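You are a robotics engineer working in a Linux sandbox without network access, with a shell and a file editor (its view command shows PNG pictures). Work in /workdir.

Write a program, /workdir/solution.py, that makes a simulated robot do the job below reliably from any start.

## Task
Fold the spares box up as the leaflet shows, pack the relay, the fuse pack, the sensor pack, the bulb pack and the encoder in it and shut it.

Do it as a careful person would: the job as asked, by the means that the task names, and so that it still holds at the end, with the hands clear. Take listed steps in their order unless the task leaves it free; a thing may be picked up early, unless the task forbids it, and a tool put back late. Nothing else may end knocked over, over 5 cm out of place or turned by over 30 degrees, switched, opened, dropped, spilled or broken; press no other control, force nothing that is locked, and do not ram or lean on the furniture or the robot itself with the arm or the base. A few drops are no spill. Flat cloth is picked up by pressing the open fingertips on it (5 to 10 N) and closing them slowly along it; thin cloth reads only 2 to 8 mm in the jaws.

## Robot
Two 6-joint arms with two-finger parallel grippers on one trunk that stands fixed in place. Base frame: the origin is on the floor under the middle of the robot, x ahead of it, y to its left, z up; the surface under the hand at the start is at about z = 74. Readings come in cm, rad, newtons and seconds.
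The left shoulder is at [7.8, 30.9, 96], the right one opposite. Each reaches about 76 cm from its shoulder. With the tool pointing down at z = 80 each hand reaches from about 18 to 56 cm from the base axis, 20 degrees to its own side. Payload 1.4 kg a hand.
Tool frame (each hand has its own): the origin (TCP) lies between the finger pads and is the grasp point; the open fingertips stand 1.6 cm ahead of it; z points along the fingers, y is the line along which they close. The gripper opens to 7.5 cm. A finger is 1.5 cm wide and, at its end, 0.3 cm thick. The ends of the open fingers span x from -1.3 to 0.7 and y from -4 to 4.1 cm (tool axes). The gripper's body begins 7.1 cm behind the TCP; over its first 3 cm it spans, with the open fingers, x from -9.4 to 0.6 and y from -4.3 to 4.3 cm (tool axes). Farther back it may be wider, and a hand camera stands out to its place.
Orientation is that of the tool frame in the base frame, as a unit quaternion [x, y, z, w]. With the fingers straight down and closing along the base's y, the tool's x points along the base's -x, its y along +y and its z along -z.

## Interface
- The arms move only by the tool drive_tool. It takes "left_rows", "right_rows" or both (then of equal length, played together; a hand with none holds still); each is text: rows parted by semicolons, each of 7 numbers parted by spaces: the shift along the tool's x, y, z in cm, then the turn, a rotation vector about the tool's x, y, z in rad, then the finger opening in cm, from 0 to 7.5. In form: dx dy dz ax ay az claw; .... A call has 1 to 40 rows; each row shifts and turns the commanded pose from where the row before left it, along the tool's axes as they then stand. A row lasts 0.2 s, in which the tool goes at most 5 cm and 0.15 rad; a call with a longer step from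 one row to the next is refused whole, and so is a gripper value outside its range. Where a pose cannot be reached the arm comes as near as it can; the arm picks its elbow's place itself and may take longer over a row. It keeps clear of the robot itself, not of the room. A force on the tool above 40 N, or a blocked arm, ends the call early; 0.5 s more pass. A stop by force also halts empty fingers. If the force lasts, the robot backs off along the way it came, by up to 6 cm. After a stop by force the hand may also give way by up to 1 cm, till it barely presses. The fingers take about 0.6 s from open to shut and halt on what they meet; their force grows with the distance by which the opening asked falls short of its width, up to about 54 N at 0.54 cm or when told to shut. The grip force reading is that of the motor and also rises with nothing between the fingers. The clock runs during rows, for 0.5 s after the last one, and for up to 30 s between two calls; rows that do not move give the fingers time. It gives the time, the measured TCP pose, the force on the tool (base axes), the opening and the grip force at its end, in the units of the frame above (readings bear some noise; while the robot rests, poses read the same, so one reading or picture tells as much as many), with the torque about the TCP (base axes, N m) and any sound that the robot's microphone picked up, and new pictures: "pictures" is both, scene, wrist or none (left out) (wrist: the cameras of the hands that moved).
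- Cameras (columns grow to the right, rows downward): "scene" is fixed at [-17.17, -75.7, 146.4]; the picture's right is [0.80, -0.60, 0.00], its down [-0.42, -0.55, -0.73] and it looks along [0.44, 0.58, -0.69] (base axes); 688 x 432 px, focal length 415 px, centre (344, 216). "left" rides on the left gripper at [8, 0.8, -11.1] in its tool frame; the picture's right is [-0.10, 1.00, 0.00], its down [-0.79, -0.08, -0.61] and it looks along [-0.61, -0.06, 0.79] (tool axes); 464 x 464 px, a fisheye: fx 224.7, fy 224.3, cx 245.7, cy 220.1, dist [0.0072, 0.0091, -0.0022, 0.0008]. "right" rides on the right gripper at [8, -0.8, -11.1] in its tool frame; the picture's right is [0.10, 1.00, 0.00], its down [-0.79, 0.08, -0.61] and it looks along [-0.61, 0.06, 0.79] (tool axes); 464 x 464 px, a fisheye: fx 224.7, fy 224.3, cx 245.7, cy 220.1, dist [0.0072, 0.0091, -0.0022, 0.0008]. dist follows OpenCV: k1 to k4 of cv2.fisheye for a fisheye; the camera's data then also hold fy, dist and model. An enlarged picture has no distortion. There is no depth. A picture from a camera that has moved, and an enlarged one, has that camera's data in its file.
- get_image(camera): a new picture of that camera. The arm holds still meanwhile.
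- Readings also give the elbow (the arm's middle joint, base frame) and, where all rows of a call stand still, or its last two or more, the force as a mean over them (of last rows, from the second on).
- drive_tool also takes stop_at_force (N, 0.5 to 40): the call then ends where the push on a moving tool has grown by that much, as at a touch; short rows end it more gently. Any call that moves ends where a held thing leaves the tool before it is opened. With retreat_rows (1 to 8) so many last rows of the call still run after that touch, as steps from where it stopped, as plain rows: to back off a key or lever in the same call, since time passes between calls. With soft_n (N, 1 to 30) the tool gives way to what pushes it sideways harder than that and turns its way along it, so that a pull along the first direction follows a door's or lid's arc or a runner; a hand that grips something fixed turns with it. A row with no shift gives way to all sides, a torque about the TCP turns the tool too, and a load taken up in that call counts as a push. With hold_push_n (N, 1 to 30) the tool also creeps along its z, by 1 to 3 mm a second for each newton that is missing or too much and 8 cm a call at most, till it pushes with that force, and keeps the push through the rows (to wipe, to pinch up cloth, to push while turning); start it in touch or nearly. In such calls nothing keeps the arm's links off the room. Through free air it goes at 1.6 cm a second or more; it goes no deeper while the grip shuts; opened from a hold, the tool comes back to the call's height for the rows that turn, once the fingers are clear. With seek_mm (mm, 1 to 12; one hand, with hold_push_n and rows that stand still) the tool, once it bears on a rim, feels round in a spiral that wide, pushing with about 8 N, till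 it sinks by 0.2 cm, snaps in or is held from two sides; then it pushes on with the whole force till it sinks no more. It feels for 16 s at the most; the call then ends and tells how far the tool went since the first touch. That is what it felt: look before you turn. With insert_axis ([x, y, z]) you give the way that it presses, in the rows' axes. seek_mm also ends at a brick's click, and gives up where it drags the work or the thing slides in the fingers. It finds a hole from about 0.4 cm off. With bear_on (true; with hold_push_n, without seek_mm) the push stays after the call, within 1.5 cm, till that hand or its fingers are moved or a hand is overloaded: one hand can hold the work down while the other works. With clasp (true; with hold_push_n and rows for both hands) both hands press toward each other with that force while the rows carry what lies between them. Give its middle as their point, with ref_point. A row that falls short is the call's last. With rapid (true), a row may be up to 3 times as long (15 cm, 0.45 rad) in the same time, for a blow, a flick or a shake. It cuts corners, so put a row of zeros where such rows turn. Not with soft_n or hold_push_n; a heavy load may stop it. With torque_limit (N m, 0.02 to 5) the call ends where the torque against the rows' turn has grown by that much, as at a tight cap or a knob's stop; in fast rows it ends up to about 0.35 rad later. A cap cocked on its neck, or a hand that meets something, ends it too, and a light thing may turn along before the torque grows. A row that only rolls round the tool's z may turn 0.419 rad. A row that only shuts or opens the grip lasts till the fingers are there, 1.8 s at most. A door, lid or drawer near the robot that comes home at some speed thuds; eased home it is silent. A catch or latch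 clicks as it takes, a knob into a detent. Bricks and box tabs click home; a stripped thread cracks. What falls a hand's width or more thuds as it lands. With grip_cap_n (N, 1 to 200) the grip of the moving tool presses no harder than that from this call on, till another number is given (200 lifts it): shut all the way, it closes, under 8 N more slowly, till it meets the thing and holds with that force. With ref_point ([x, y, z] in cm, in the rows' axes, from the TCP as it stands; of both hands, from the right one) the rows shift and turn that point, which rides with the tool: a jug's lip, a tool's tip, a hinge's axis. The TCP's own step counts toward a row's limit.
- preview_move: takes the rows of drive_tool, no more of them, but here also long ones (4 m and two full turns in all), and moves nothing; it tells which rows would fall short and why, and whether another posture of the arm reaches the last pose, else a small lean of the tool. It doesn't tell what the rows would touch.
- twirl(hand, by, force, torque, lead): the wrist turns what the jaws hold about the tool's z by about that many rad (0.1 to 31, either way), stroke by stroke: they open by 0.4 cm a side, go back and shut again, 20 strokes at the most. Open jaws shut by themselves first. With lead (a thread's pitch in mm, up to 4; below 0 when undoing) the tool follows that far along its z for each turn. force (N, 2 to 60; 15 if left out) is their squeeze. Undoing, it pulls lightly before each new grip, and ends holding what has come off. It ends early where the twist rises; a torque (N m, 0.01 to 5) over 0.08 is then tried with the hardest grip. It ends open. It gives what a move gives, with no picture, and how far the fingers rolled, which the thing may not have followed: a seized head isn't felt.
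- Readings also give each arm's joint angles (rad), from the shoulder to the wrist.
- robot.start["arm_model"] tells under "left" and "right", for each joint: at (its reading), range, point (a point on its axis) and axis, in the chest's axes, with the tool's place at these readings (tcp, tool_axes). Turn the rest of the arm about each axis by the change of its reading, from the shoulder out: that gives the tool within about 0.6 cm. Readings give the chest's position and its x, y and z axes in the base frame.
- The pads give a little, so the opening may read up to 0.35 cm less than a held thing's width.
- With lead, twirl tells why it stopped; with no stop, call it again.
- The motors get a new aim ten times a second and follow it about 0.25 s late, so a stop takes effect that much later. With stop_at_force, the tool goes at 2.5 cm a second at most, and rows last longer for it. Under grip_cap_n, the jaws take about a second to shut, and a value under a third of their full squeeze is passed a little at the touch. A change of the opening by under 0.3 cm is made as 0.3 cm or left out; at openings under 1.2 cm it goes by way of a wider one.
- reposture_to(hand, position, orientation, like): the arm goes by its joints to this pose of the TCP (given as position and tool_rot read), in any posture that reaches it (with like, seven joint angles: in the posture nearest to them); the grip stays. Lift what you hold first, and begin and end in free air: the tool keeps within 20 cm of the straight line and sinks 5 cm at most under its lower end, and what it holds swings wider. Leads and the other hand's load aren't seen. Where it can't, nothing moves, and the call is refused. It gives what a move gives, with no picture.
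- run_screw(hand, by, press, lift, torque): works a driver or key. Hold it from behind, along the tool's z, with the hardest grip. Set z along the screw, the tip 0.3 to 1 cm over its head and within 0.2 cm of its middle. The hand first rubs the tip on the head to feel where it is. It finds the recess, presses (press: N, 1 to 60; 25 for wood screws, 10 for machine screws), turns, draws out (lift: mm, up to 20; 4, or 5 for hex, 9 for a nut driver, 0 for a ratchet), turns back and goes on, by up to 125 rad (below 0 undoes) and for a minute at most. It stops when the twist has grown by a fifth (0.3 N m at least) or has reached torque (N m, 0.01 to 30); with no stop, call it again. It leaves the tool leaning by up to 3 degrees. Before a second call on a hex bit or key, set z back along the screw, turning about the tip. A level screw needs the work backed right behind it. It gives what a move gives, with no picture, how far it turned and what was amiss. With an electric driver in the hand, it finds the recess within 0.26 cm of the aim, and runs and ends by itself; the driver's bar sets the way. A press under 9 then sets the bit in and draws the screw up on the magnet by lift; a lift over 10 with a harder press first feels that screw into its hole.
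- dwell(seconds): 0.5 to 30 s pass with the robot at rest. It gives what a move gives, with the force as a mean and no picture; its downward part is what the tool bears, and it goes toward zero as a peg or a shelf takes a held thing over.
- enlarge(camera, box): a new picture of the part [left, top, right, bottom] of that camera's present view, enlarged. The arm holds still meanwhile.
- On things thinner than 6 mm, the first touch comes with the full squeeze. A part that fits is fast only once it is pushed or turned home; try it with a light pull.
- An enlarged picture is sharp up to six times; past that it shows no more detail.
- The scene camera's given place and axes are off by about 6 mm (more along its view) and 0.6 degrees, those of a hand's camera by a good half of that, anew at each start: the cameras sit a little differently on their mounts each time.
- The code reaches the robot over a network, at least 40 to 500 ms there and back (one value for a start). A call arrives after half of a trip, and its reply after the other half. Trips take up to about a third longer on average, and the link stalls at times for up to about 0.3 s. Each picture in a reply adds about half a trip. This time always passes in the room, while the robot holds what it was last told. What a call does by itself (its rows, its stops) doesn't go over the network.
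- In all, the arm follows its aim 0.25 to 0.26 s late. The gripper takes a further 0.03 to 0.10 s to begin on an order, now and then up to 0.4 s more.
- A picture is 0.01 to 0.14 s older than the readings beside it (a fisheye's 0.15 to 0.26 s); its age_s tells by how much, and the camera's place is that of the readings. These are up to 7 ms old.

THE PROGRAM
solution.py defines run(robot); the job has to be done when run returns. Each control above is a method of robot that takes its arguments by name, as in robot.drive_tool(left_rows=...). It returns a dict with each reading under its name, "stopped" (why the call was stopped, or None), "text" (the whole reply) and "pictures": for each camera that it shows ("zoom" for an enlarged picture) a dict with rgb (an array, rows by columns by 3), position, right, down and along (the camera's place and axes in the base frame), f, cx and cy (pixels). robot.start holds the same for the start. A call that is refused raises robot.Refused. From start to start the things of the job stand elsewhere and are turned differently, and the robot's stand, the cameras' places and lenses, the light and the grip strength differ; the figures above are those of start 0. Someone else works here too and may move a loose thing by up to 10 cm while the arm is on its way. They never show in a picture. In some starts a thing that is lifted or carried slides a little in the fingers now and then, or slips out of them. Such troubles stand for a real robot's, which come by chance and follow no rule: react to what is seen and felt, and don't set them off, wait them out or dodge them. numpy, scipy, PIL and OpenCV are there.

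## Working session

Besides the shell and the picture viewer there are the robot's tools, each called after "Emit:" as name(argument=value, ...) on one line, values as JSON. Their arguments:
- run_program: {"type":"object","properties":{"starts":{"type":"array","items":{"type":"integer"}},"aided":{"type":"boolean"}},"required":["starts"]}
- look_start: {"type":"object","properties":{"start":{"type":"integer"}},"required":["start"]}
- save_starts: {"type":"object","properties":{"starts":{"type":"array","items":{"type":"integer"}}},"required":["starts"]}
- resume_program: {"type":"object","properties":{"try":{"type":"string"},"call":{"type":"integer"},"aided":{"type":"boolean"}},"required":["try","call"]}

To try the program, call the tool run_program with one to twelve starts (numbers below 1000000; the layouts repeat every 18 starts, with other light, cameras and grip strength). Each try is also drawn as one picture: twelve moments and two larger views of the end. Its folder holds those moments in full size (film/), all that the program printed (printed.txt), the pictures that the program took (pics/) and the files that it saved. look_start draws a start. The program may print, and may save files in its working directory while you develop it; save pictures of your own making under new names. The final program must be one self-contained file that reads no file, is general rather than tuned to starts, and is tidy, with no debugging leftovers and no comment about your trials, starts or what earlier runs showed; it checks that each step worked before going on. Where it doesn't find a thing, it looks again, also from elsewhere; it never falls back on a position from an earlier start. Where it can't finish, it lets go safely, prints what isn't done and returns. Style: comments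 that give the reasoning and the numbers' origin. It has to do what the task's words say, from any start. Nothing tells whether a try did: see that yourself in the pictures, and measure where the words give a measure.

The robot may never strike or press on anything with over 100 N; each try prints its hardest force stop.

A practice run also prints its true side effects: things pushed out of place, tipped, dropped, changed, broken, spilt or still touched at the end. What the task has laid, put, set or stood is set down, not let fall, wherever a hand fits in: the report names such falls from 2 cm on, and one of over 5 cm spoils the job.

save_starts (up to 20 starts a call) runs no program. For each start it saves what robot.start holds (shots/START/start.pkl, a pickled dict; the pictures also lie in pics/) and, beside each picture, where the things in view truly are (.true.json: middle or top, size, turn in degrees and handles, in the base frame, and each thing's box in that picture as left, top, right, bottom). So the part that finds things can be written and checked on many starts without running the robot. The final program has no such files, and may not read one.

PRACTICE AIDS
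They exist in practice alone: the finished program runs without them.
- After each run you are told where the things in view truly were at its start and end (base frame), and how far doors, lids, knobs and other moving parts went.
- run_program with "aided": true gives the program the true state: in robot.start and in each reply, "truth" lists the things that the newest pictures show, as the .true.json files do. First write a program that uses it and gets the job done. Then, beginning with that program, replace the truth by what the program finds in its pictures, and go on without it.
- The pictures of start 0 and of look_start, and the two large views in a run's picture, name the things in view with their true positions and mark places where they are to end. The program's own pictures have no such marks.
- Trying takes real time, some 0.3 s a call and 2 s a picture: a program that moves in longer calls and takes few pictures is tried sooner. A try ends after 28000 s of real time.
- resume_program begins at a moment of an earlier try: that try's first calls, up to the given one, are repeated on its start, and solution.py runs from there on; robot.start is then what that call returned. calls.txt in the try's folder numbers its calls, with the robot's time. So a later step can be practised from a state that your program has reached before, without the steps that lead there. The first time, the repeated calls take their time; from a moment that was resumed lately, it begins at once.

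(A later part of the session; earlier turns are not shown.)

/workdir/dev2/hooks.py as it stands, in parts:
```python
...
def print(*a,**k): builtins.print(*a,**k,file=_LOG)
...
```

```bash
cd /workdir; cat dev2/hooks.py dev2/x2.py build.sh; cat tools/m.sh tools/common.py tools/sh.py tools/t3.py tools/t5.py; ls runs ck* 2>/dev/null | tail -70
```

```text
# ======================================================================== development hooks
import re, pickle, glob, os, time, traceback
np.set_printoptions(precision=2, suppress=True, linewidth=220)
import builtins
_LOG=open('log.txt','w',buffering=1)
def print(*a,**k): builtins.print(*a,**k,file=_LOG)
SHORT={'front wall':'front','wall top':'top','inner wall':'inner','back wall':'back','lid flap':'flap','left lid wing':'left wing','right lid wing':'right wing'}
ABBR=lambda n:n.replace('right ','R').replace('left ','L').replace('front ear','fe').replace('back ear','be')
class Spy:
    """counts the calls, keeps the truth"""
    def __init__(s, robot):
        s.ff=None; s._r=robot; s.start=robot.start; s.Refused=robot.Refused; s.n=0; s.truth={}; s.fresh={}; s.t=0; s.note(robot.start)
    def note(s, r):
        s.t=r.get('time_s',s.t)
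        if r.get('truth'):
            s.fresh={t['name']:t for t in r['truth']}; s.truth.update(s.fresh)
        for l in r.get('text','').split('\n'):
            if l and not re.match(r'(left_|right_|(left|right) joints allow|stops so far|time_s|chest|picture|truth|stopped)',l): print('   [%d] %s'%(s.n,l[:170]))
        for l in r.get('text','').split('\n'):
            if re.search('click|sound|thud|hear',l): print('   [%d] SOUND %s'%(s.n,l[:170]),[k for k in r if 'sound' in k])
        if r.get('stopped'): print('   [%d] STOP %s'%(s.n,r['stopped'][:170]),getattr(s,'ff',None),r.get('left_force'),r.get('right_force'))
        s.ff=(r.get('left_force'),r.get('right_force'))
    def __getattr__(s, k):
        f=getattr(s._r,k)
        def g(**kw):
            r=f(**kw); s.n+=1; s.note(r); return r
        return g
    def angles(s, fresh=True):
        return {SHORT.get(n[11:],n[11:]):t['now'] for n,t in (s.fresh if fresh else s.truth).items() if n.startswith('spares box ') and 'now' in t}
    def base(s):
        t=s.truth.get('spares box'); return t and (*t['centre'],t['yaw'],t['tilt'])
    def say(s, tag=''):
        print('  T[%d %.0fs] %s'%(s.n,s.t,tag), s.base(), ' '.join('%s=%.0f'%(ABBR(n),a) for n,a in s.angles().items() if abs(a)>.7))
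def save(job, tag):
    H=job if isinstance(job,Hands) else job.hands
    spy=H.robot; H.robot=None
    def plain(o):
        if isinstance(o,(Hands,Arm,Room,Box)) or type(o).__name__ in('Job','Item'): return ('#obj',type(o).__name__,plain(o.__dict__))
        if isinstance(o,View): return None
        if isinstance(o,dict): return {k:plain(v) for k,v in o.items() if k not in('pictures','truth')}
        if isinstance(o,list): return [plain(v) for v in o]
        return o
    pickle.dump((spy.n,spy.t,tag,H.now['left_joint angles'],H.now['right_joint angles'],spy.truth,plain(job)),open('ck_%d_%s.pkl'%(spy.n,tag.replace(' ','_')),'wb'))
    H.robot=spy; print('CK',spy.n,tag,'%.0fs'%spy.t)
def build(o):
    if isinstance(o,tuple) and len(o)==3 and isinstance(o[0],str) and o[0]=='#obj':
        x=object.__new__(globals()[o[1]]); x.__dict__.update(build(o[2])); return x
    if isinstance(o,dict): return {k:build(v) for k,v in o.items()}
    if isinstance(o,list): return [build(v) for v in o]
    return o
def restore(spy):
    st=spy.start; best=None
    for f in sorted(glob.glob('/workdir/runs/*/ck_*.pkl'),reverse=True)[:600]:
        c=pickle.load(open(f,'rb'))
        d=abs(c[1]-st['time_s'])*.01+norm(np.array(c[3])-st['left_joint angles'])+norm(np.array(c[4])-st['right_joint angles'])
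        if best is None or d<best[0]: best=(d,f,c)
    d,f,c=best; print('restored',f,'%.3f'%d)
    job=build(c[6]); H=job if isinstance(job,Hands) else job.hands
    H.__dict__.setdefault('adrift',set())
    H.robot=spy; H.now.update(st); spy.n=c[0]; spy.truth={**c[5],**spy.truth}
    return job,c[2]
def room_picture(r,box,name):
    im=np.zeros(GRID.shape,np.uint8);im[r.inland>0]=(160,90,60);im[r.things]=(0,200,0);im[r.to_tall==0]=(255,255,255)
    c=np.clip(np.round((box.cloud()[:,:2]-CORNER)/CELL).astype(int),0,[219,319]);im[c[:,0],c[:,1]]=(0,200,255)
    cv2.imwrite(name,im[::-1,::-1])
def _tell(s,way,tag):
    H=s.hands;h=way.hand;spy=H.robot;op=H.opening(h)
    M=inv(s.box.base@way.frame)@H.pose(h)
    print('     %s: in'%tag,apply(M,way.finger(op,-1)),'out',apply(M,way.finger(op,1)),'tilt %.1f op %.2f g%.0f'%(atan(M[0,2],-M[2,2]),op,H.now[h+'_gripper_force']),'F',np.round(H.now[h+'_force']).astype(int),end='')
    if spy.lastpic==spy.n: spy.say()
    else: print()
Job.tell=_tell
_note=Spy.note
def note(s,r):
    _note(s,r)
    if r.get('pictures'): s.lastpic=s.n
Spy.note=note
_look=Job.look
def look(s,h,ranges={},slack=1.0,**kw):
    before=s.box;spy=s.hands.robot;t0=time.process_time()
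    ok=_look(s,h,ranges,slack,**kw);H=s.hands;b=s.box;t=spy.angles(False)
    pickle.dump(dict(pic=dict(H.now['pictures'][h]),T=H.arm[h].camera(H.joints(h)),base=before.base,angles=before.angles,ranges=ranges,slack=slack,truth=t,fresh=spy.angles(),tbase=spy.base(),after=(b.base,b.angles)),open('look_%03d.pkl'%spy.n,'wb'))
    D=inv(before.base)@b.base
    print('  look[%d %.0fs]'%(spy.n,spy.t),h[0],'ok' if ok else 'BAD','d',D[:3,3],'%.1f'%heading(D),'at',b.base[:2,3].round(1),'%.0f'%heading(b.base),'true',spy.base(),' '.join('%s=%.0f/%s'%(ABBR(n),b[n],'%.0f'%t[n]+('' if n in spy.angles() else '?') if n in t else '?') for n in NAMES if abs(b[n])>1 or abs(t.get(n,0))>1),'cpu%.1f'%(time.process_time()-t0))
    if getattr(spy,'cheat',False): H.box=b.bent({n:a for n,a in spy.angles().items() if n in ranges})
    return ok
Job.look=look
def begin(robot):
    spy=Spy(robot)
    if robot.start['time_s']>0:
        job,tag=restore(spy)
        if isinstance(job,Hands):
            H=job;job=object.__new__(Job);job.hands=H
        return job,tag
    job=Job(spy);survey(job.hands);save(job,'survey');return job,'survey'

EARS=('left back ear','right back ear','left front ear','right front ear')
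def run(robot):
    job,tag=begin(robot);job.hands.robot.cheat=True
    try:
        if tag=='survey':
            job.hands.park('left')
            for name in ('right side','left side'): job.fold(name,82,149)
            save(job,'sides');tag='sides'
        if tag=='sides':
            for name in EARS:
                for k in range(2):
                    if job.box[name]<78: job.poke(name)
            save(job,'ears');tag='ears'
        if tag=='ears':
            for k in range(2):
                if job.box['front']<18: job.lift()
            save(job,'lifted');tag='lifted'
        if tag=='lifted':
            job.straighten('left side');job.straighten('right side');save(job,'straight');tag='straight'
        if tag=='straight':
            for k in range(3):
                if job.box['front']<80: job.roll()
            job.seat()
            save(job,'rolled');tag='rolled'
        if tag=='rolled':
            for name in ('right wing','left wing','flap'): job.fold(name,80,156)
            save(job,'wings');tag='wings'
        if tag=='wings':
            for k in range(2):
                if job.box['back']<14: job.raise_lid()
            job.shut()
    except Exception: print(traceback.format_exc()[-900:])
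#!/bin/bash
cd /workdir; cat src/*.py "$@" > solution.py; python3 -c "import ast;ast.parse(open('solution.py').read())"
#!/bin/bash
# m.sh RUN [from-pattern] [names to drop]
sed -n "/${2:-.}/,\$p" /workdir/runs/$1/log.txt | sed -E "s/ at \[[^)]*\)//; s/\([0-9., -]*\)//; s/(${3:-zzz})=[-0-9/?]*//g; s/; the commanded pose.*//; s/ \(the readings are.*//; s/stopped in //; s/cpu0\.[0-9]//; s/ +/ /g" | grep -v SOUND | cut -c1-220
import sys,json,glob,pickle,time,numpy as np,cv2
np.set_printoptions(precision=2,suppress=True,linewidth=200)
def load_src(*names):
    g={}
    for n in names:
        f=glob.glob('/workdir/src/'+n+'*.py')[0]
        exec(compile(open(f).read(),f,'exec'),g)
    return g
def pic(path):
    d=json.load(open(path[:-4]+'.json'));d['rgb']=cv2.imread(path)[...,::-1].copy();return d
def sheet(ims,cols,path,scale=1):
    ims=[cv2.resize(i,None,fx=scale,fy=scale,interpolation=cv2.INTER_AREA) if scale!=1 else i for i in ims]
    h=max(i.shape[0] for i in ims);w=max(i.shape[1] for i in ims)
    W=np.zeros((h*((len(ims)+cols-1)//cols),w*cols,3),np.uint8)
    for k,i in enumerate(ims): W[k//cols*h:k//cols*h+i.shape[0],k%cols*w:k%cols*w+i.shape[1]]=i
    cv2.imwrite(path,W[...,::-1])
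def truth0(s):
    T={}
    for c in ['scene','left','right']:
        for t in json.load(open(f'/workdir/shots/{s}/pics/000_{c}.true.json'))['things']: T.setdefault(t['name'],t)
    return T
def start(s): return pickle.load(open(f'/workdir/shots/{s}/start.pkl','rb'))
from common import *
import os
d='/workdir/runs/'+sys.argv[1];ims=[]
for a in sys.argv[3:]:
    f=(glob.glob(f'{d}/pics/{int(a):03d}_*.png') if a.isdigit() else glob.glob(f'{d}/{a}*'))
    for g in sorted(f):
        im=cv2.imread(g)[...,::-1].copy();cv2.putText(im,os.path.basename(g)[:14],(3,15),0,.5,(255,255,0),1);ims.append(im)
sheet(ims,int(sys.argv[2]),'/workdir/pics/a.png')
from common import *
import os;os.chdir('/tmp')
exec(open('/workdir/solution.py').read());print=builtins.print
class Done(Exception): pass
for s in sys.argv[1:]:
    c=pickle.load(open(glob.glob(f'/workdir/runs/{s}/ck_*_survey.pkl')[0],'rb'));H=build(c[6])
    if isinstance(H,Hands): job=object.__new__(Job);job.hands=H
    else: job=H;H=job.hands
    print('=====',s,H.box.base[:2,3],'%.0f'%heading(H.box.base))
    def draw(way,goal): print('  draw',way.name,way.hand,way.station,way.sign,way.lean,goal[:2,3]-H.box.base[:2,3],'%.0f'%wrapped(heading(goal)-heading(H.box.base)));H.box=Box(goal,H.box.angles)
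    def once(way,last): H.box=H.box.bent({way.name:84})
    def travel(h,q,*a,**k): raise Done
    job.draw=draw;job.fold_once=once;H.travel=travel
    def step(f,after,*a):
        t0=time.time()
        try: f(*a)
        except Done: pass
        except Failed as e: print('  FAILED',e)
        H.box=H.box.bent(after)
        if time.time()-t0>4: print('     %.1f s'%(time.time()-t0))
    for name in ('right side','left side','right side'): step(job.fold,{},name,70,149)
    for name in EARS: step(job.poke,{name:80},name)
    step(job.lift,{'front':22})
    step(job.straighten,{},'left side');step(job.roll,{n: 90 for n in ("front", "top", "inner", "right side", "left side", "right front ear", "left front ear")})
    for name in ('right wing','left wing','flap'): step(job.fold,{},name,70,156);print('' if H.box[name]>70 else 'NO '+name,end='')
    step(job.raise_lid,{'back':20})
    step(job.shut,{})
from common import *
import os;os.chdir('/tmp')
exec(open('/workdir/solution.py').read());print=builtins.print
c=pickle.load(open('/workdir/runs/041_start17/ck_421_wings.pkl','rb'));job=build(c[6]);H=job.hands
class Done(Exception): pass
def travel(*a,**k): raise Done
H.travel=travel
def draw(way,goal): print('  draw',way.name,way.hand,way.station,way.sign,way.lean,goal[:2,3]-H.box.base[:2,3],'%.0f'%wrapped(heading(goal)-heading(H.box.base)));H.box=Box(goal,H.box.angles)
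job.draw=draw
H.box=H.box.bent({'back':20})

t0=time.time()
try: job.shut()
except Done: pass
print(time.time()-t0)
runs:
002_start9
003_start6
004_start17
004_start6
005_start6
006_start6
007_start6
008_start6
009_start6
010_start6
011_start6
012_start6
013_start6
014_start6
015_start6
016_start6
017_start14
017_start17
017_start4
017_start6
018_start17
019_start17
020_start17
021_start17
022_start17
023_start17
024_start17
025_start17
026_start17
027_start17
028_start17
029_start17
030_start17
031_start17
032_start17
033_start17
034_start17
035_start17
036_start11
036_start17
036_start3
036_start5
036_start6
036_start8
037_start17
038_start17
039_start17
040_start17
041_start17
042_start17
043_start17
```

View /workdir/start0/pics/000_scene.png

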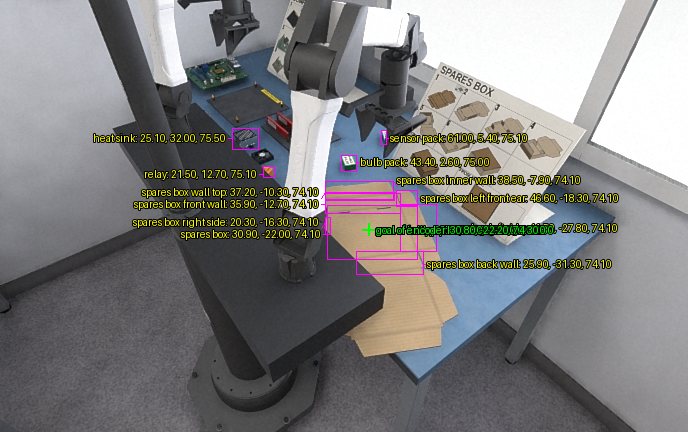

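```bash
cd /workdir; tools/m.sh 042_start17 . 'Rside|Lside|Rfe|Lfe|Rtab|Ltab' | head -90; ls runs/042_start17/pics | tr '\n' ' '; ls pics | head -50
```

```text
restored /workdir/runs/041_start17/ck_421_wings.pkl 0.000
Raise left wing right cost 1.0 holder [ 0. -7.82 4.95] 0.4
 look[427 974s] r ok d [-0.17 -0.17 -0.05] -0.1 front=86/90 top=89/89 inner=90/90 flap=85/85? Rbe=99/100? Rwing=86/86? Lbe=85/88? Lwing=86/85 
 T[432 984s] raised Lwing=90 top=89 inner=90 front=90 lid=13 Lbe=88 flap=85 
 look[436 994s] r ok d [-0.39 0.23 0.08] -0.3 front=85/90 top=89/90 inner=90/90 back=5/-0? lid=7/-1 flap=86/85 Rbe=99/100? Rwing=87/86? Lbe=85/88? Lwing=86/85 cpu1.2
Raise left wing right cost 1.0 holder [ 0. -7.82 4.95] 0.0
 look[442 1005s] r ok d [ 0.07 -0.18 -0.02] 0.0 front=85/90 top=89/90 inner=90/89 back=8/10? lid=0/-1 flap=85/85 Rbe=99/100? Rwing=87/86? Lbe=85/88? Lwing=85/85 
 T[446 1013s] raised Lwing=89 top=90 inner=89 front=90 lid=11 Lbe=88 flap=85 
 look[450 1024s] r ok d [-0.02 0.24 -0.02] 0.3 front=85/89 top=89/90 inner=90/89 back=11/10? lid=2/-1 flap=87/85 Rbe=99/100? Rwing=87/86? Lbe=85/88? Lwing=86/85 cpu1.0
draw right side right 3 1 0 [34.52 -5.38] 174
 look[454 1039s] r ok d [ 0.22 -0.26 -0.09] 0.1 front=88/89 top=89/90 inner=90/89 back=12/13 lid=-1/-1? flap=87/85? Rbe=99/100 Rwing=87/86 Lbe=87/88 Lwing=86/85? 
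 look[462 1050s] r ok d [0.17 0.27 0.01] -0.5 front=88/89 top=89/90 inner=90/89 back=13/14 lid=-1/-1? flap=87/85? Rbe=99/100 Rwing=87/86 Lbe=87/88 Lwing=86/85? 
Shut back right cost 0.4 holder [ 0. -7.82 4.95] 0.4
 look[468 1066s] r ok d [ 0.18 0.03 -0.11] -0.1 front=89/89 top=88/90 inner=90/89 back=13/14? lid=-1/-1 flap=86/85 Rbe=99/100? Rwing=86/86? Lbe=87/88? Lwing=86/85? 
 up: in [-5.81 -0.42 20.35] out [-0.47 -0.5 15.39] tilt -42.9 op 7.29 g0 F [-2 -2 -1] T[471 1074s] top=90 flap=85 front=89 inner=89 lid=10 Rwing=86 
 goal 22 at 22 lag -0.1 off [ 0.67 -0.03 -0.26] fw -0.2 op 7.3 g0 T[472 1076s] top=90 flap=85 front=90 inner=89 lid=21 Rwing=86 
 goal 40 at 40 lag -0.1 off [ 0.61 0.09 -0.34] fw -0.3 op 7.3 g0 T[473 1078s] top=90 flap=85 front=89 inner=89 lid=40 Rwing=86 
 goal 46 at 46 lag -0.3 off [ 0.28 -0.44 -0.05] fw -0.4 op 7.3 g0 T[476 1082s] flap=85 lid=37 Rwing=86 top=90 inner=89 front=89 Rbe=100
 goal 52 at 52 lag -0.3 off [ 0.26 -0.46 -0.05] fw -0.8 op 7.3 g0 T[477 1083s] flap=86 lid=44 Rwing=88 top=90 inner=89 front=89 Rbe=100
 [478] right hand out of reach, approached as far as the arm can: row 2 (row 2: the arm would meet the other arm; short by 0.5 cm and 0.035 rad)
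 pressed: in [-15.93 -0.35 6.69] out [-8.49 -0.36 6.03] tilt -5.1 op 7.47 g12 F [-1 -2 19] T[479 1087s] lid=92 flap=98 top=90 inner=89 front=89 Rwing=88 
 [481] right hand out of reach, approached as far as the arm can: row 1 (row 1: the arm would meet the other arm; short by 3.3 cm and 0.017 rad)
 free: in [-15.8 -0.41 6.56] out [-8.35 -0.43 5.94] tilt -4.8 op 7.47 g12 F [-1 -3 18] T[481 1098s] lid=93 flap=98 top=90 inner=89 front=89 Rwing=88 
 [483] right hand out of reach, approached as far as the arm can: row 1 (row 1: the arm would meet the other arm; short by 3.9 cm and 0.035 rad)
 later: in [-15.75 -0.55 6.51] out [-8.3 -0.54 5.93] tilt -4.5 op 7.47 g12 F [-2 -2 16] T[483 1110s] lid=93 flap=98 top=90 inner=89 front=89 Rwing=88 
478_right.json 478_right.png 484_right.json 484_right.png 489_right.json 489_right.png 489_scene.json 489_scene.png 493_right.json 493_right.png 499_right.json 499_right.png 503_right.json 503_right.png 503_scene.json 503_scene.png 507_right.json 507_right.png 511_right.json 511_right.png 519_right.json 519_right.png 525_right.json 525_right.png 529_right.json 529_right.png 529_scene.json 529_scene.png 530_right.json 530_right.png 530_scene.json 530_scene.png 531_right.json 531_right.png 531_scene.json 531_scene.png 534_right.json 534_right.png 534_scene.json 534_scene.png 535_right.json 535_right.png 535_scene.json 535_scene.png 536_right.json 536_right.png 536_scene.json 536_scene.png 537_right.json 537_right.png 537_scene.json 537_scene.png 539_right.json 539_right.png 539_scene.json 539_scene.png 541_right.json 541_right.png 541_scene.json 541_scene.png a.png
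b.png
leaf.png
```

```bash
cd /workdir; cat runs/042_start17/printed.txt | head -60; ls runs/042_start17 runs/042_start17/film; python3 - <<'E'
import json
for c in ['scene','right','left']:
    for t in json.load(open(f'/workdir/shots/17/pics/000_{c}.true.json'))['things']: print(c,t)
E
```

```text
runs/042_start17:
calls.txt
film
film.png
log.txt
look_427.pkl
look_436.pkl
look_442.pkl
look_450.pkl
look_454.pkl
look_462.pkl
look_468.pkl
pics
printed.txt
solution.py

runs/042_start17/film:
00_659s.png
01_731s.png
02_814s.png
03_858s.png
04_957s.png
05_1013s.png
06_1074s.png
07_1078s.png
08_1083s.png
09_1085s.png
10_1098s.png
11_1110s.png
scene {'name': 'spares box', 'centre': [39.9, -12.5, 74.1], 'size': [19.3, 16.3, 0.3], 'yaw': 154.0, 'tilt': 0, 'foot_top_z': [74.0, 74.3], 'box': [311, 201, 396, 263]}
scene {'name': 'relay', 'centre': [29.3, 21.8, 75.1], 'size': [3.6, 2.8, 2.2], 'yaw': 90.0, 'tilt': 0, 'foot_top_z': [74.0, 76.1], 'box': [278, 138, 291, 153]}
scene {'name': 'spares box inside', 'top': [39.8, -12.7, 74.3], 'size': [16.6, 12.6], 'yaw': 154.0}
scene {'name': 'fuse pack', 'centre': [22.9, 12.3, 74.9], 'size': [5.5, 3.0, 1.8], 'yaw': 36.0, 'tilt': 0, 'foot_top_z': [74.0, 75.8], 'box': [258, 164, 280, 184]}
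scene {'name': 'sensor pack', 'centre': [33.9, 12.2, 75.1], 'size': [6.6, 3.0, 2.2], 'yaw': 84.0, 'tilt': 0, 'foot_top_z': [74.0, 76.2], 'box': [300, 153, 315, 177]}
scene {'name': 'bulb pack', 'centre': [66.1, 18.2, 75.0], 'size': [4.8, 3.4, 2.0], 'yaw': -96.0, 'tilt': 0, 'foot_top_z': [74.0, 76.0], 'box': [397, 120, 413, 137]}
scene {'name': 'encoder', 'centre': [55.9, 17.6, 75.2], 'size': [3.8, 3.8, 2.4], 'yaw': 4.0, 'tilt': 0, 'foot_top_z': [74.0, 76.4], 'box': [368, 129, 381, 143]}
scene {'name': 'spares box right side', 'centre': [29.0, -7.2, 74.1], 'moves': 'turns', 'axis': [0.44, 0.9, 0.0], 'pivot': [31.2, -8.3, 74.1], 'now': 0.0, 'shut_open': [90.0, 0.0], 'box': [292, 200, 323, 252]}
scene {'name': 'processor', 'centre': [41.1, 28.2, 76.0], 'size': [3.8, 3.8, 0.4], 'yaw': -90.0, 'tilt': 0, 'foot_top_z': [75.8, 76.2]}
scene {'name': 'processor fan', 'centre': [30.1, 31.0, 74.7], 'size': [5.0, 5.0, 1.5], 'yaw': -90.0, 'tilt': 0, 'foot_top_z': [74.0, 75.5], 'box': [271, 118, 289, 128]}
scene {'name': 'spares box right front ear', 'centre': [33.8, 2.4, 74.1], 'handles': [[35.2, 4.3, 74.1]], 'moves': 'turns', 'axis': [0.9, -0.44, 0.0], 'pivot': [32.4, -0.1, 74.1], 'now': -0.0, 'shut_open': [90.0, 0.0], 'box': [306, 183, 325, 202]}
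scene {'name': 'spares box right back ear', 'centre': [24.4, -16.6, 74.1], 'handles': [[23.9, -18.7, 74.1]], 'moves': 'turns', 'axis': [-0.9, 0.44, 0.0], 'pivot': [25.5, -14.2, 74.1], 'now': 0.0, 'shut_open': [90.0, 0.0], 'box': [290, 249, 310, 272]}
scene {'name': 'coin cell', 'centre': [47.1, 28.2, 76.0], 'size': [2.0, 2.0, 0.3], 'yaw': -90.0, 'tilt': 0, 'foot_top_z': [75.8, 76.1]}
scene {'name': 'spares box front wall', 'centre': [44.5, -3.0, 74.1], 'moves': 'turns', 'axis': [0.9, -0.44, 0.0], 'pivot': [43.5, -5.2, 74.1], 'now': -0.0, 'shut_open': [90.0, 0.0], 'box': [323, 187, 398, 210]}
scene {'name': 'spares box back wall', 'centre': [35.2, -22.0, 74.1], 'moves': 'turns', 'axis': [-0.9, 0.44, 0.0], 'pivot': [36.3, -19.8, 74.1], 'now': -0.0, 'shut_open': [90.0, 0.0], 'box': [307, 253, 391, 282]}
scene {'name': 'spares box wall top', 'centre': [45.7, -0.6, 74.1], 'moves': 'turns', 'axis': [0.9, -0.44, 0.0], 'pivot': [45.6, -0.9, 74.1], 'now': -0.0, 'shut_open': [90.0, 0.0], 'box': [328, 186, 396, 195]}
right {'name': 'spares box', 'centre': [39.9, -12.5, 74.1], 'size': [19.3, 16.3, 0.3], 'yaw': 154.0, 'tilt': 0, 'foot_top_z': [74.0, 74.3], 'box': [159, 96, 305, 235]}
right {'name': 'relay', 'centre': [29.3, 21.8, 75.1], 'size': [3.6, 2.8, 2.2], 'yaw': 90.0, 'tilt': 0, 'foot_top_z': [74.0, 76.1], 'box': [417, 133, 447, 161]}
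right {'name': 'spares box inside', 'top': [39.8, -12.7, 74.3], 'size': [16.6, 12.6], 'yaw': 154.0}
right {'name': 'fuse pack', 'centre': [22.9, 12.3, 74.9], 'size': [5.5, 3.0, 1.8], 'yaw': 36.0, 'tilt': 0, 'foot_top_z': [74.0, 75.8], 'box': [379, 67, 418, 120]}
right {'name': 'sensor pack', 'centre': [33.9, 12.2, 75.1], 'size': [6.6, 3.0, 2.2], 'yaw': 84.0, 'tilt': 0, 'foot_top_z': [74.0, 76.2], 'box': [357, 144, 405, 178]}
right {'name': 'bulb pack', 'centre': [66.1, 18.2, 75.0], 'size': [4.8, 3.4, 2.0], 'yaw': -96.0, 'tilt': 0, 'foot_top_z': [74.0, 76.0]}
right {'name': 'encoder', 'centre': [55.9, 17.6, 75.2], 'size': [3.8, 3.8, 2.4], 'yaw': 4.0, 'tilt': 0, 'foot_top_z': [74.0, 76.4], 'box': [354, 250, 374, 270]}
right {'name': 'spares box right side', 'centre': [29.0, -7.2, 74.1], 'moves': 'turns', 'axis': [0.44, 0.9, 0.0], 'pivot': [31.2, -8.3, 74.1], 'now': 0.0, 'shut_open': [90.0, 0.0], 'box': [203, 67, 322, 152]}
right {'name': 'processor', 'centre': [41.1, 28.2, 76.0], 'size': [3.8, 3.8, 0.4], 'yaw': -90.0, 'tilt': 0, 'foot_top_z': [75.8, 76.2], 'box': [422, 201, 443, 219]}
right {'name': 'processor fan', 'centre': [30.1, 31.0, 74.7], 'size': [5.0, 5.0, 1.5], 'yaw': -90.0, 'tilt': 0, 'foot_top_z': [74.0, 75.5], 'box': [442, 141, 477, 179]}
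right {'name': 'spares box right front ear', 'centre': [33.8, 2.4, 74.1], 'handles': [[35.2, 4.3, 74.1]], 'moves': 'turns', 'axis': [0.9, -0.44, 0.0], 'pivot': [32.4, -0.1, 74.1], 'now': -0.0, 'shut_open': [90.0, 0.0], 'box': [301, 125, 346, 170]}
right {'name': 'spares box right back ear', 'centre': [24.4, -16.6, 74.1], 'handles': [[23.9, -18.7, 74.1]], 'moves': 'turns', 'axis': [-0.9, 0.44, 0.0], 'pivot': [25.5, -14.2, 74.1], 'now': 0.0, 'shut_open': [90.0, 0.0], 'box': [170, 55, 223, 97]}
right {'name': 'coin cell', 'centre': [47.1, 28.2, 76.0], 'size': [2.0, 2.0, 0.3], 'yaw': -90.0, 'tilt': 0, 'foot_top_z': [75.8, 76.1], 'box': [416, 230, 425, 238]}
right {'name': 'spares box front wall', 'centre': [44.5, -3.0, 74.1], 'moves': 'turns', 'axis': [0.9, -0.44, 0.0], 'pivot': [43.5, -5.2, 74.1], 'now': -0.0, 'shut_open': [90.0, 0.0], 'box': [241, 150, 329, 247]}
right {'name': 'spares box back wall', 'centre': [35.2, -22.0, 74.1], 'moves': 'turns', 'axis': [-0.9, 0.44, 0.0], 'pivot': [36.3, -19.8, 74.1], 'now': -0.0, 'shut_open': [90.0, 0.0], 'box': [135, 79, 206, 199]}
right {'name': 'spares box wall top', 'centre': [45.7, -0.6, 74.1], 'moves': 'turns', 'axis': [0.9, -0.44, 0.0], 'pivot': [45.6, -0.9, 74.1], 'now': -0.0, 'shut_open': [90.0, 0.0], 'box': [262, 167, 330, 246]}
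left {'name': 'spares box', 'centre': [39.9, -12.5, 74.1], 'size': [19.3, 16.3, 0.3], 'yaw': 154.0, 'tilt': 0, 'foot_top_z': [74.0, 74.3], 'box': [39, 147, 122, 251]}
left {'name': 'relay', 'centre': [29.3, 21.8, 75.1], 'size': [3.6, 2.8, 2.2], 'yaw': 90.0, 'tilt': 0, 'foot_top_z': [74.0, 76.1], 'box': [217, 91, 253, 118]}
left {'name': 'spares box inside', 'top': [39.8, -12.7, 74.3], 'size': [16.6, 12.6], 'yaw': 154.0}
left {'name': 'fuse pack', 'centre': [22.9, 12.3, 74.9], 'size': [5.5, 3.0, 1.8], 'yaw': 36.0, 'tilt': 0, 'foot_top_z': [74.0, 75.8], 'box': [126, 53, 183, 104]}
left {'name': 'sensor pack', 'centre': [33.9, 12.2, 75.1], 'size': [6.6, 3.0, 2.2], 'yaw': 84.0, 'tilt': 0, 'foot_top_z': [74.0, 76.2], 'box': [150, 135, 201, 166]}
left {'name': 'bulb pack', 'centre': [66.1, 18.2, 75.0], 'size': [4.8, 3.4, 2.0], 'yaw': -96.0, 'tilt': 0, 'foot_top_z': [74.0, 76.0], 'box': [241, 272, 263, 288]}
left {'name': 'encoder', 'centre': [55.9, 17.6, 75.2], 'size': [3.8, 3.8, 2.4], 'yaw': 4.0, 'tilt': 0, 'foot_top_z': [74.0, 76.4], 'box': [232, 239, 251, 262]}
left {'name': 'spares box right side', 'centre': [29.0, -7.2, 74.1], 'moves': 'turns', 'axis': [0.44, 0.9, 0.0], 'pivot': [31.2, -8.3, 74.1], 'now': 0.0, 'shut_open': [90.0, 0.0], 'box': [35, 120, 116, 182]}
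left {'name': 'processor', 'centre': [41.1, 28.2, 76.0], 'size': [3.8, 3.8, 0.4], 'yaw': -90.0, 'tilt': 0, 'foot_top_z': [75.8, 76.2], 'box': [277, 162, 303, 188]}
left {'name': 'processor fan', 'centre': [30.1, 31.0, 74.7], 'size': [5.0, 5.0, 1.5], 'yaw': -90.0, 'tilt': 0, 'foot_top_z': [74.0, 75.5], 'box': [280, 78, 323, 122]}
left {'name': 'spares box right front ear', 'centre': [33.8, 2.4, 74.1], 'handles': [[35.2, 4.3, 74.1]], 'moves': 'turns', 'axis': [0.9, -0.44, 0.0], 'pivot': [32.4, -0.1, 74.1], 'now': -0.0, 'shut_open': [90.0, 0.0], 'box': [106, 143, 144, 179]}
left {'name': 'spares box right back ear', 'centre': [24.4, -16.6, 74.1], 'handles': [[23.9, -18.7, 74.1]], 'moves': 'turns', 'axis': [-0.9, 0.44, 0.0], 'pivot': [25.5, -14.2, 74.1], 'now': 0.0, 'shut_open': [90.0, 0.0], 'box': [19, 131, 48, 166]}
left {'name': 'coin cell', 'centre': [47.1, 28.2, 76.0], 'size': [2.0, 2.0, 0.3], 'yaw': -90.0, 'tilt': 0, 'foot_top_z': [75.8, 76.1], 'box': [287, 202, 299, 213]}
left {'name': 'spares box front wall', 'centre': [44.5, -3.0, 74.1], 'moves': 'turns', 'axis': [0.9, -0.44, 0.0], 'pivot': [43.5, -5.2, 74.1], 'now': -0.0, 'shut_open': [90.0, 0.0], 'box': [110, 170, 140, 256]}
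left {'name': 'spares box back wall', 'centre': [35.2, -22.0, 74.1], 'moves': 'turns', 'axis': [-0.9, 0.44, 0.0], 'pivot': [36.3, -19.8, 74.1], 'now': -0.0, 'shut_open': [90.0, 0.0], 'box': [23, 149, 66, 235]}
left {'name': 'spares box wall top', 'centre': [45.7, -0.6, 74.1], 'moves': 'turns', 'axis': [0.9, -0.44, 0.0], 'pivot': [45.6, -0.9, 74.1], 'now': -0.0, 'shut_open': [90.0, 0.0], 'box': [136, 179, 141, 255]}
```

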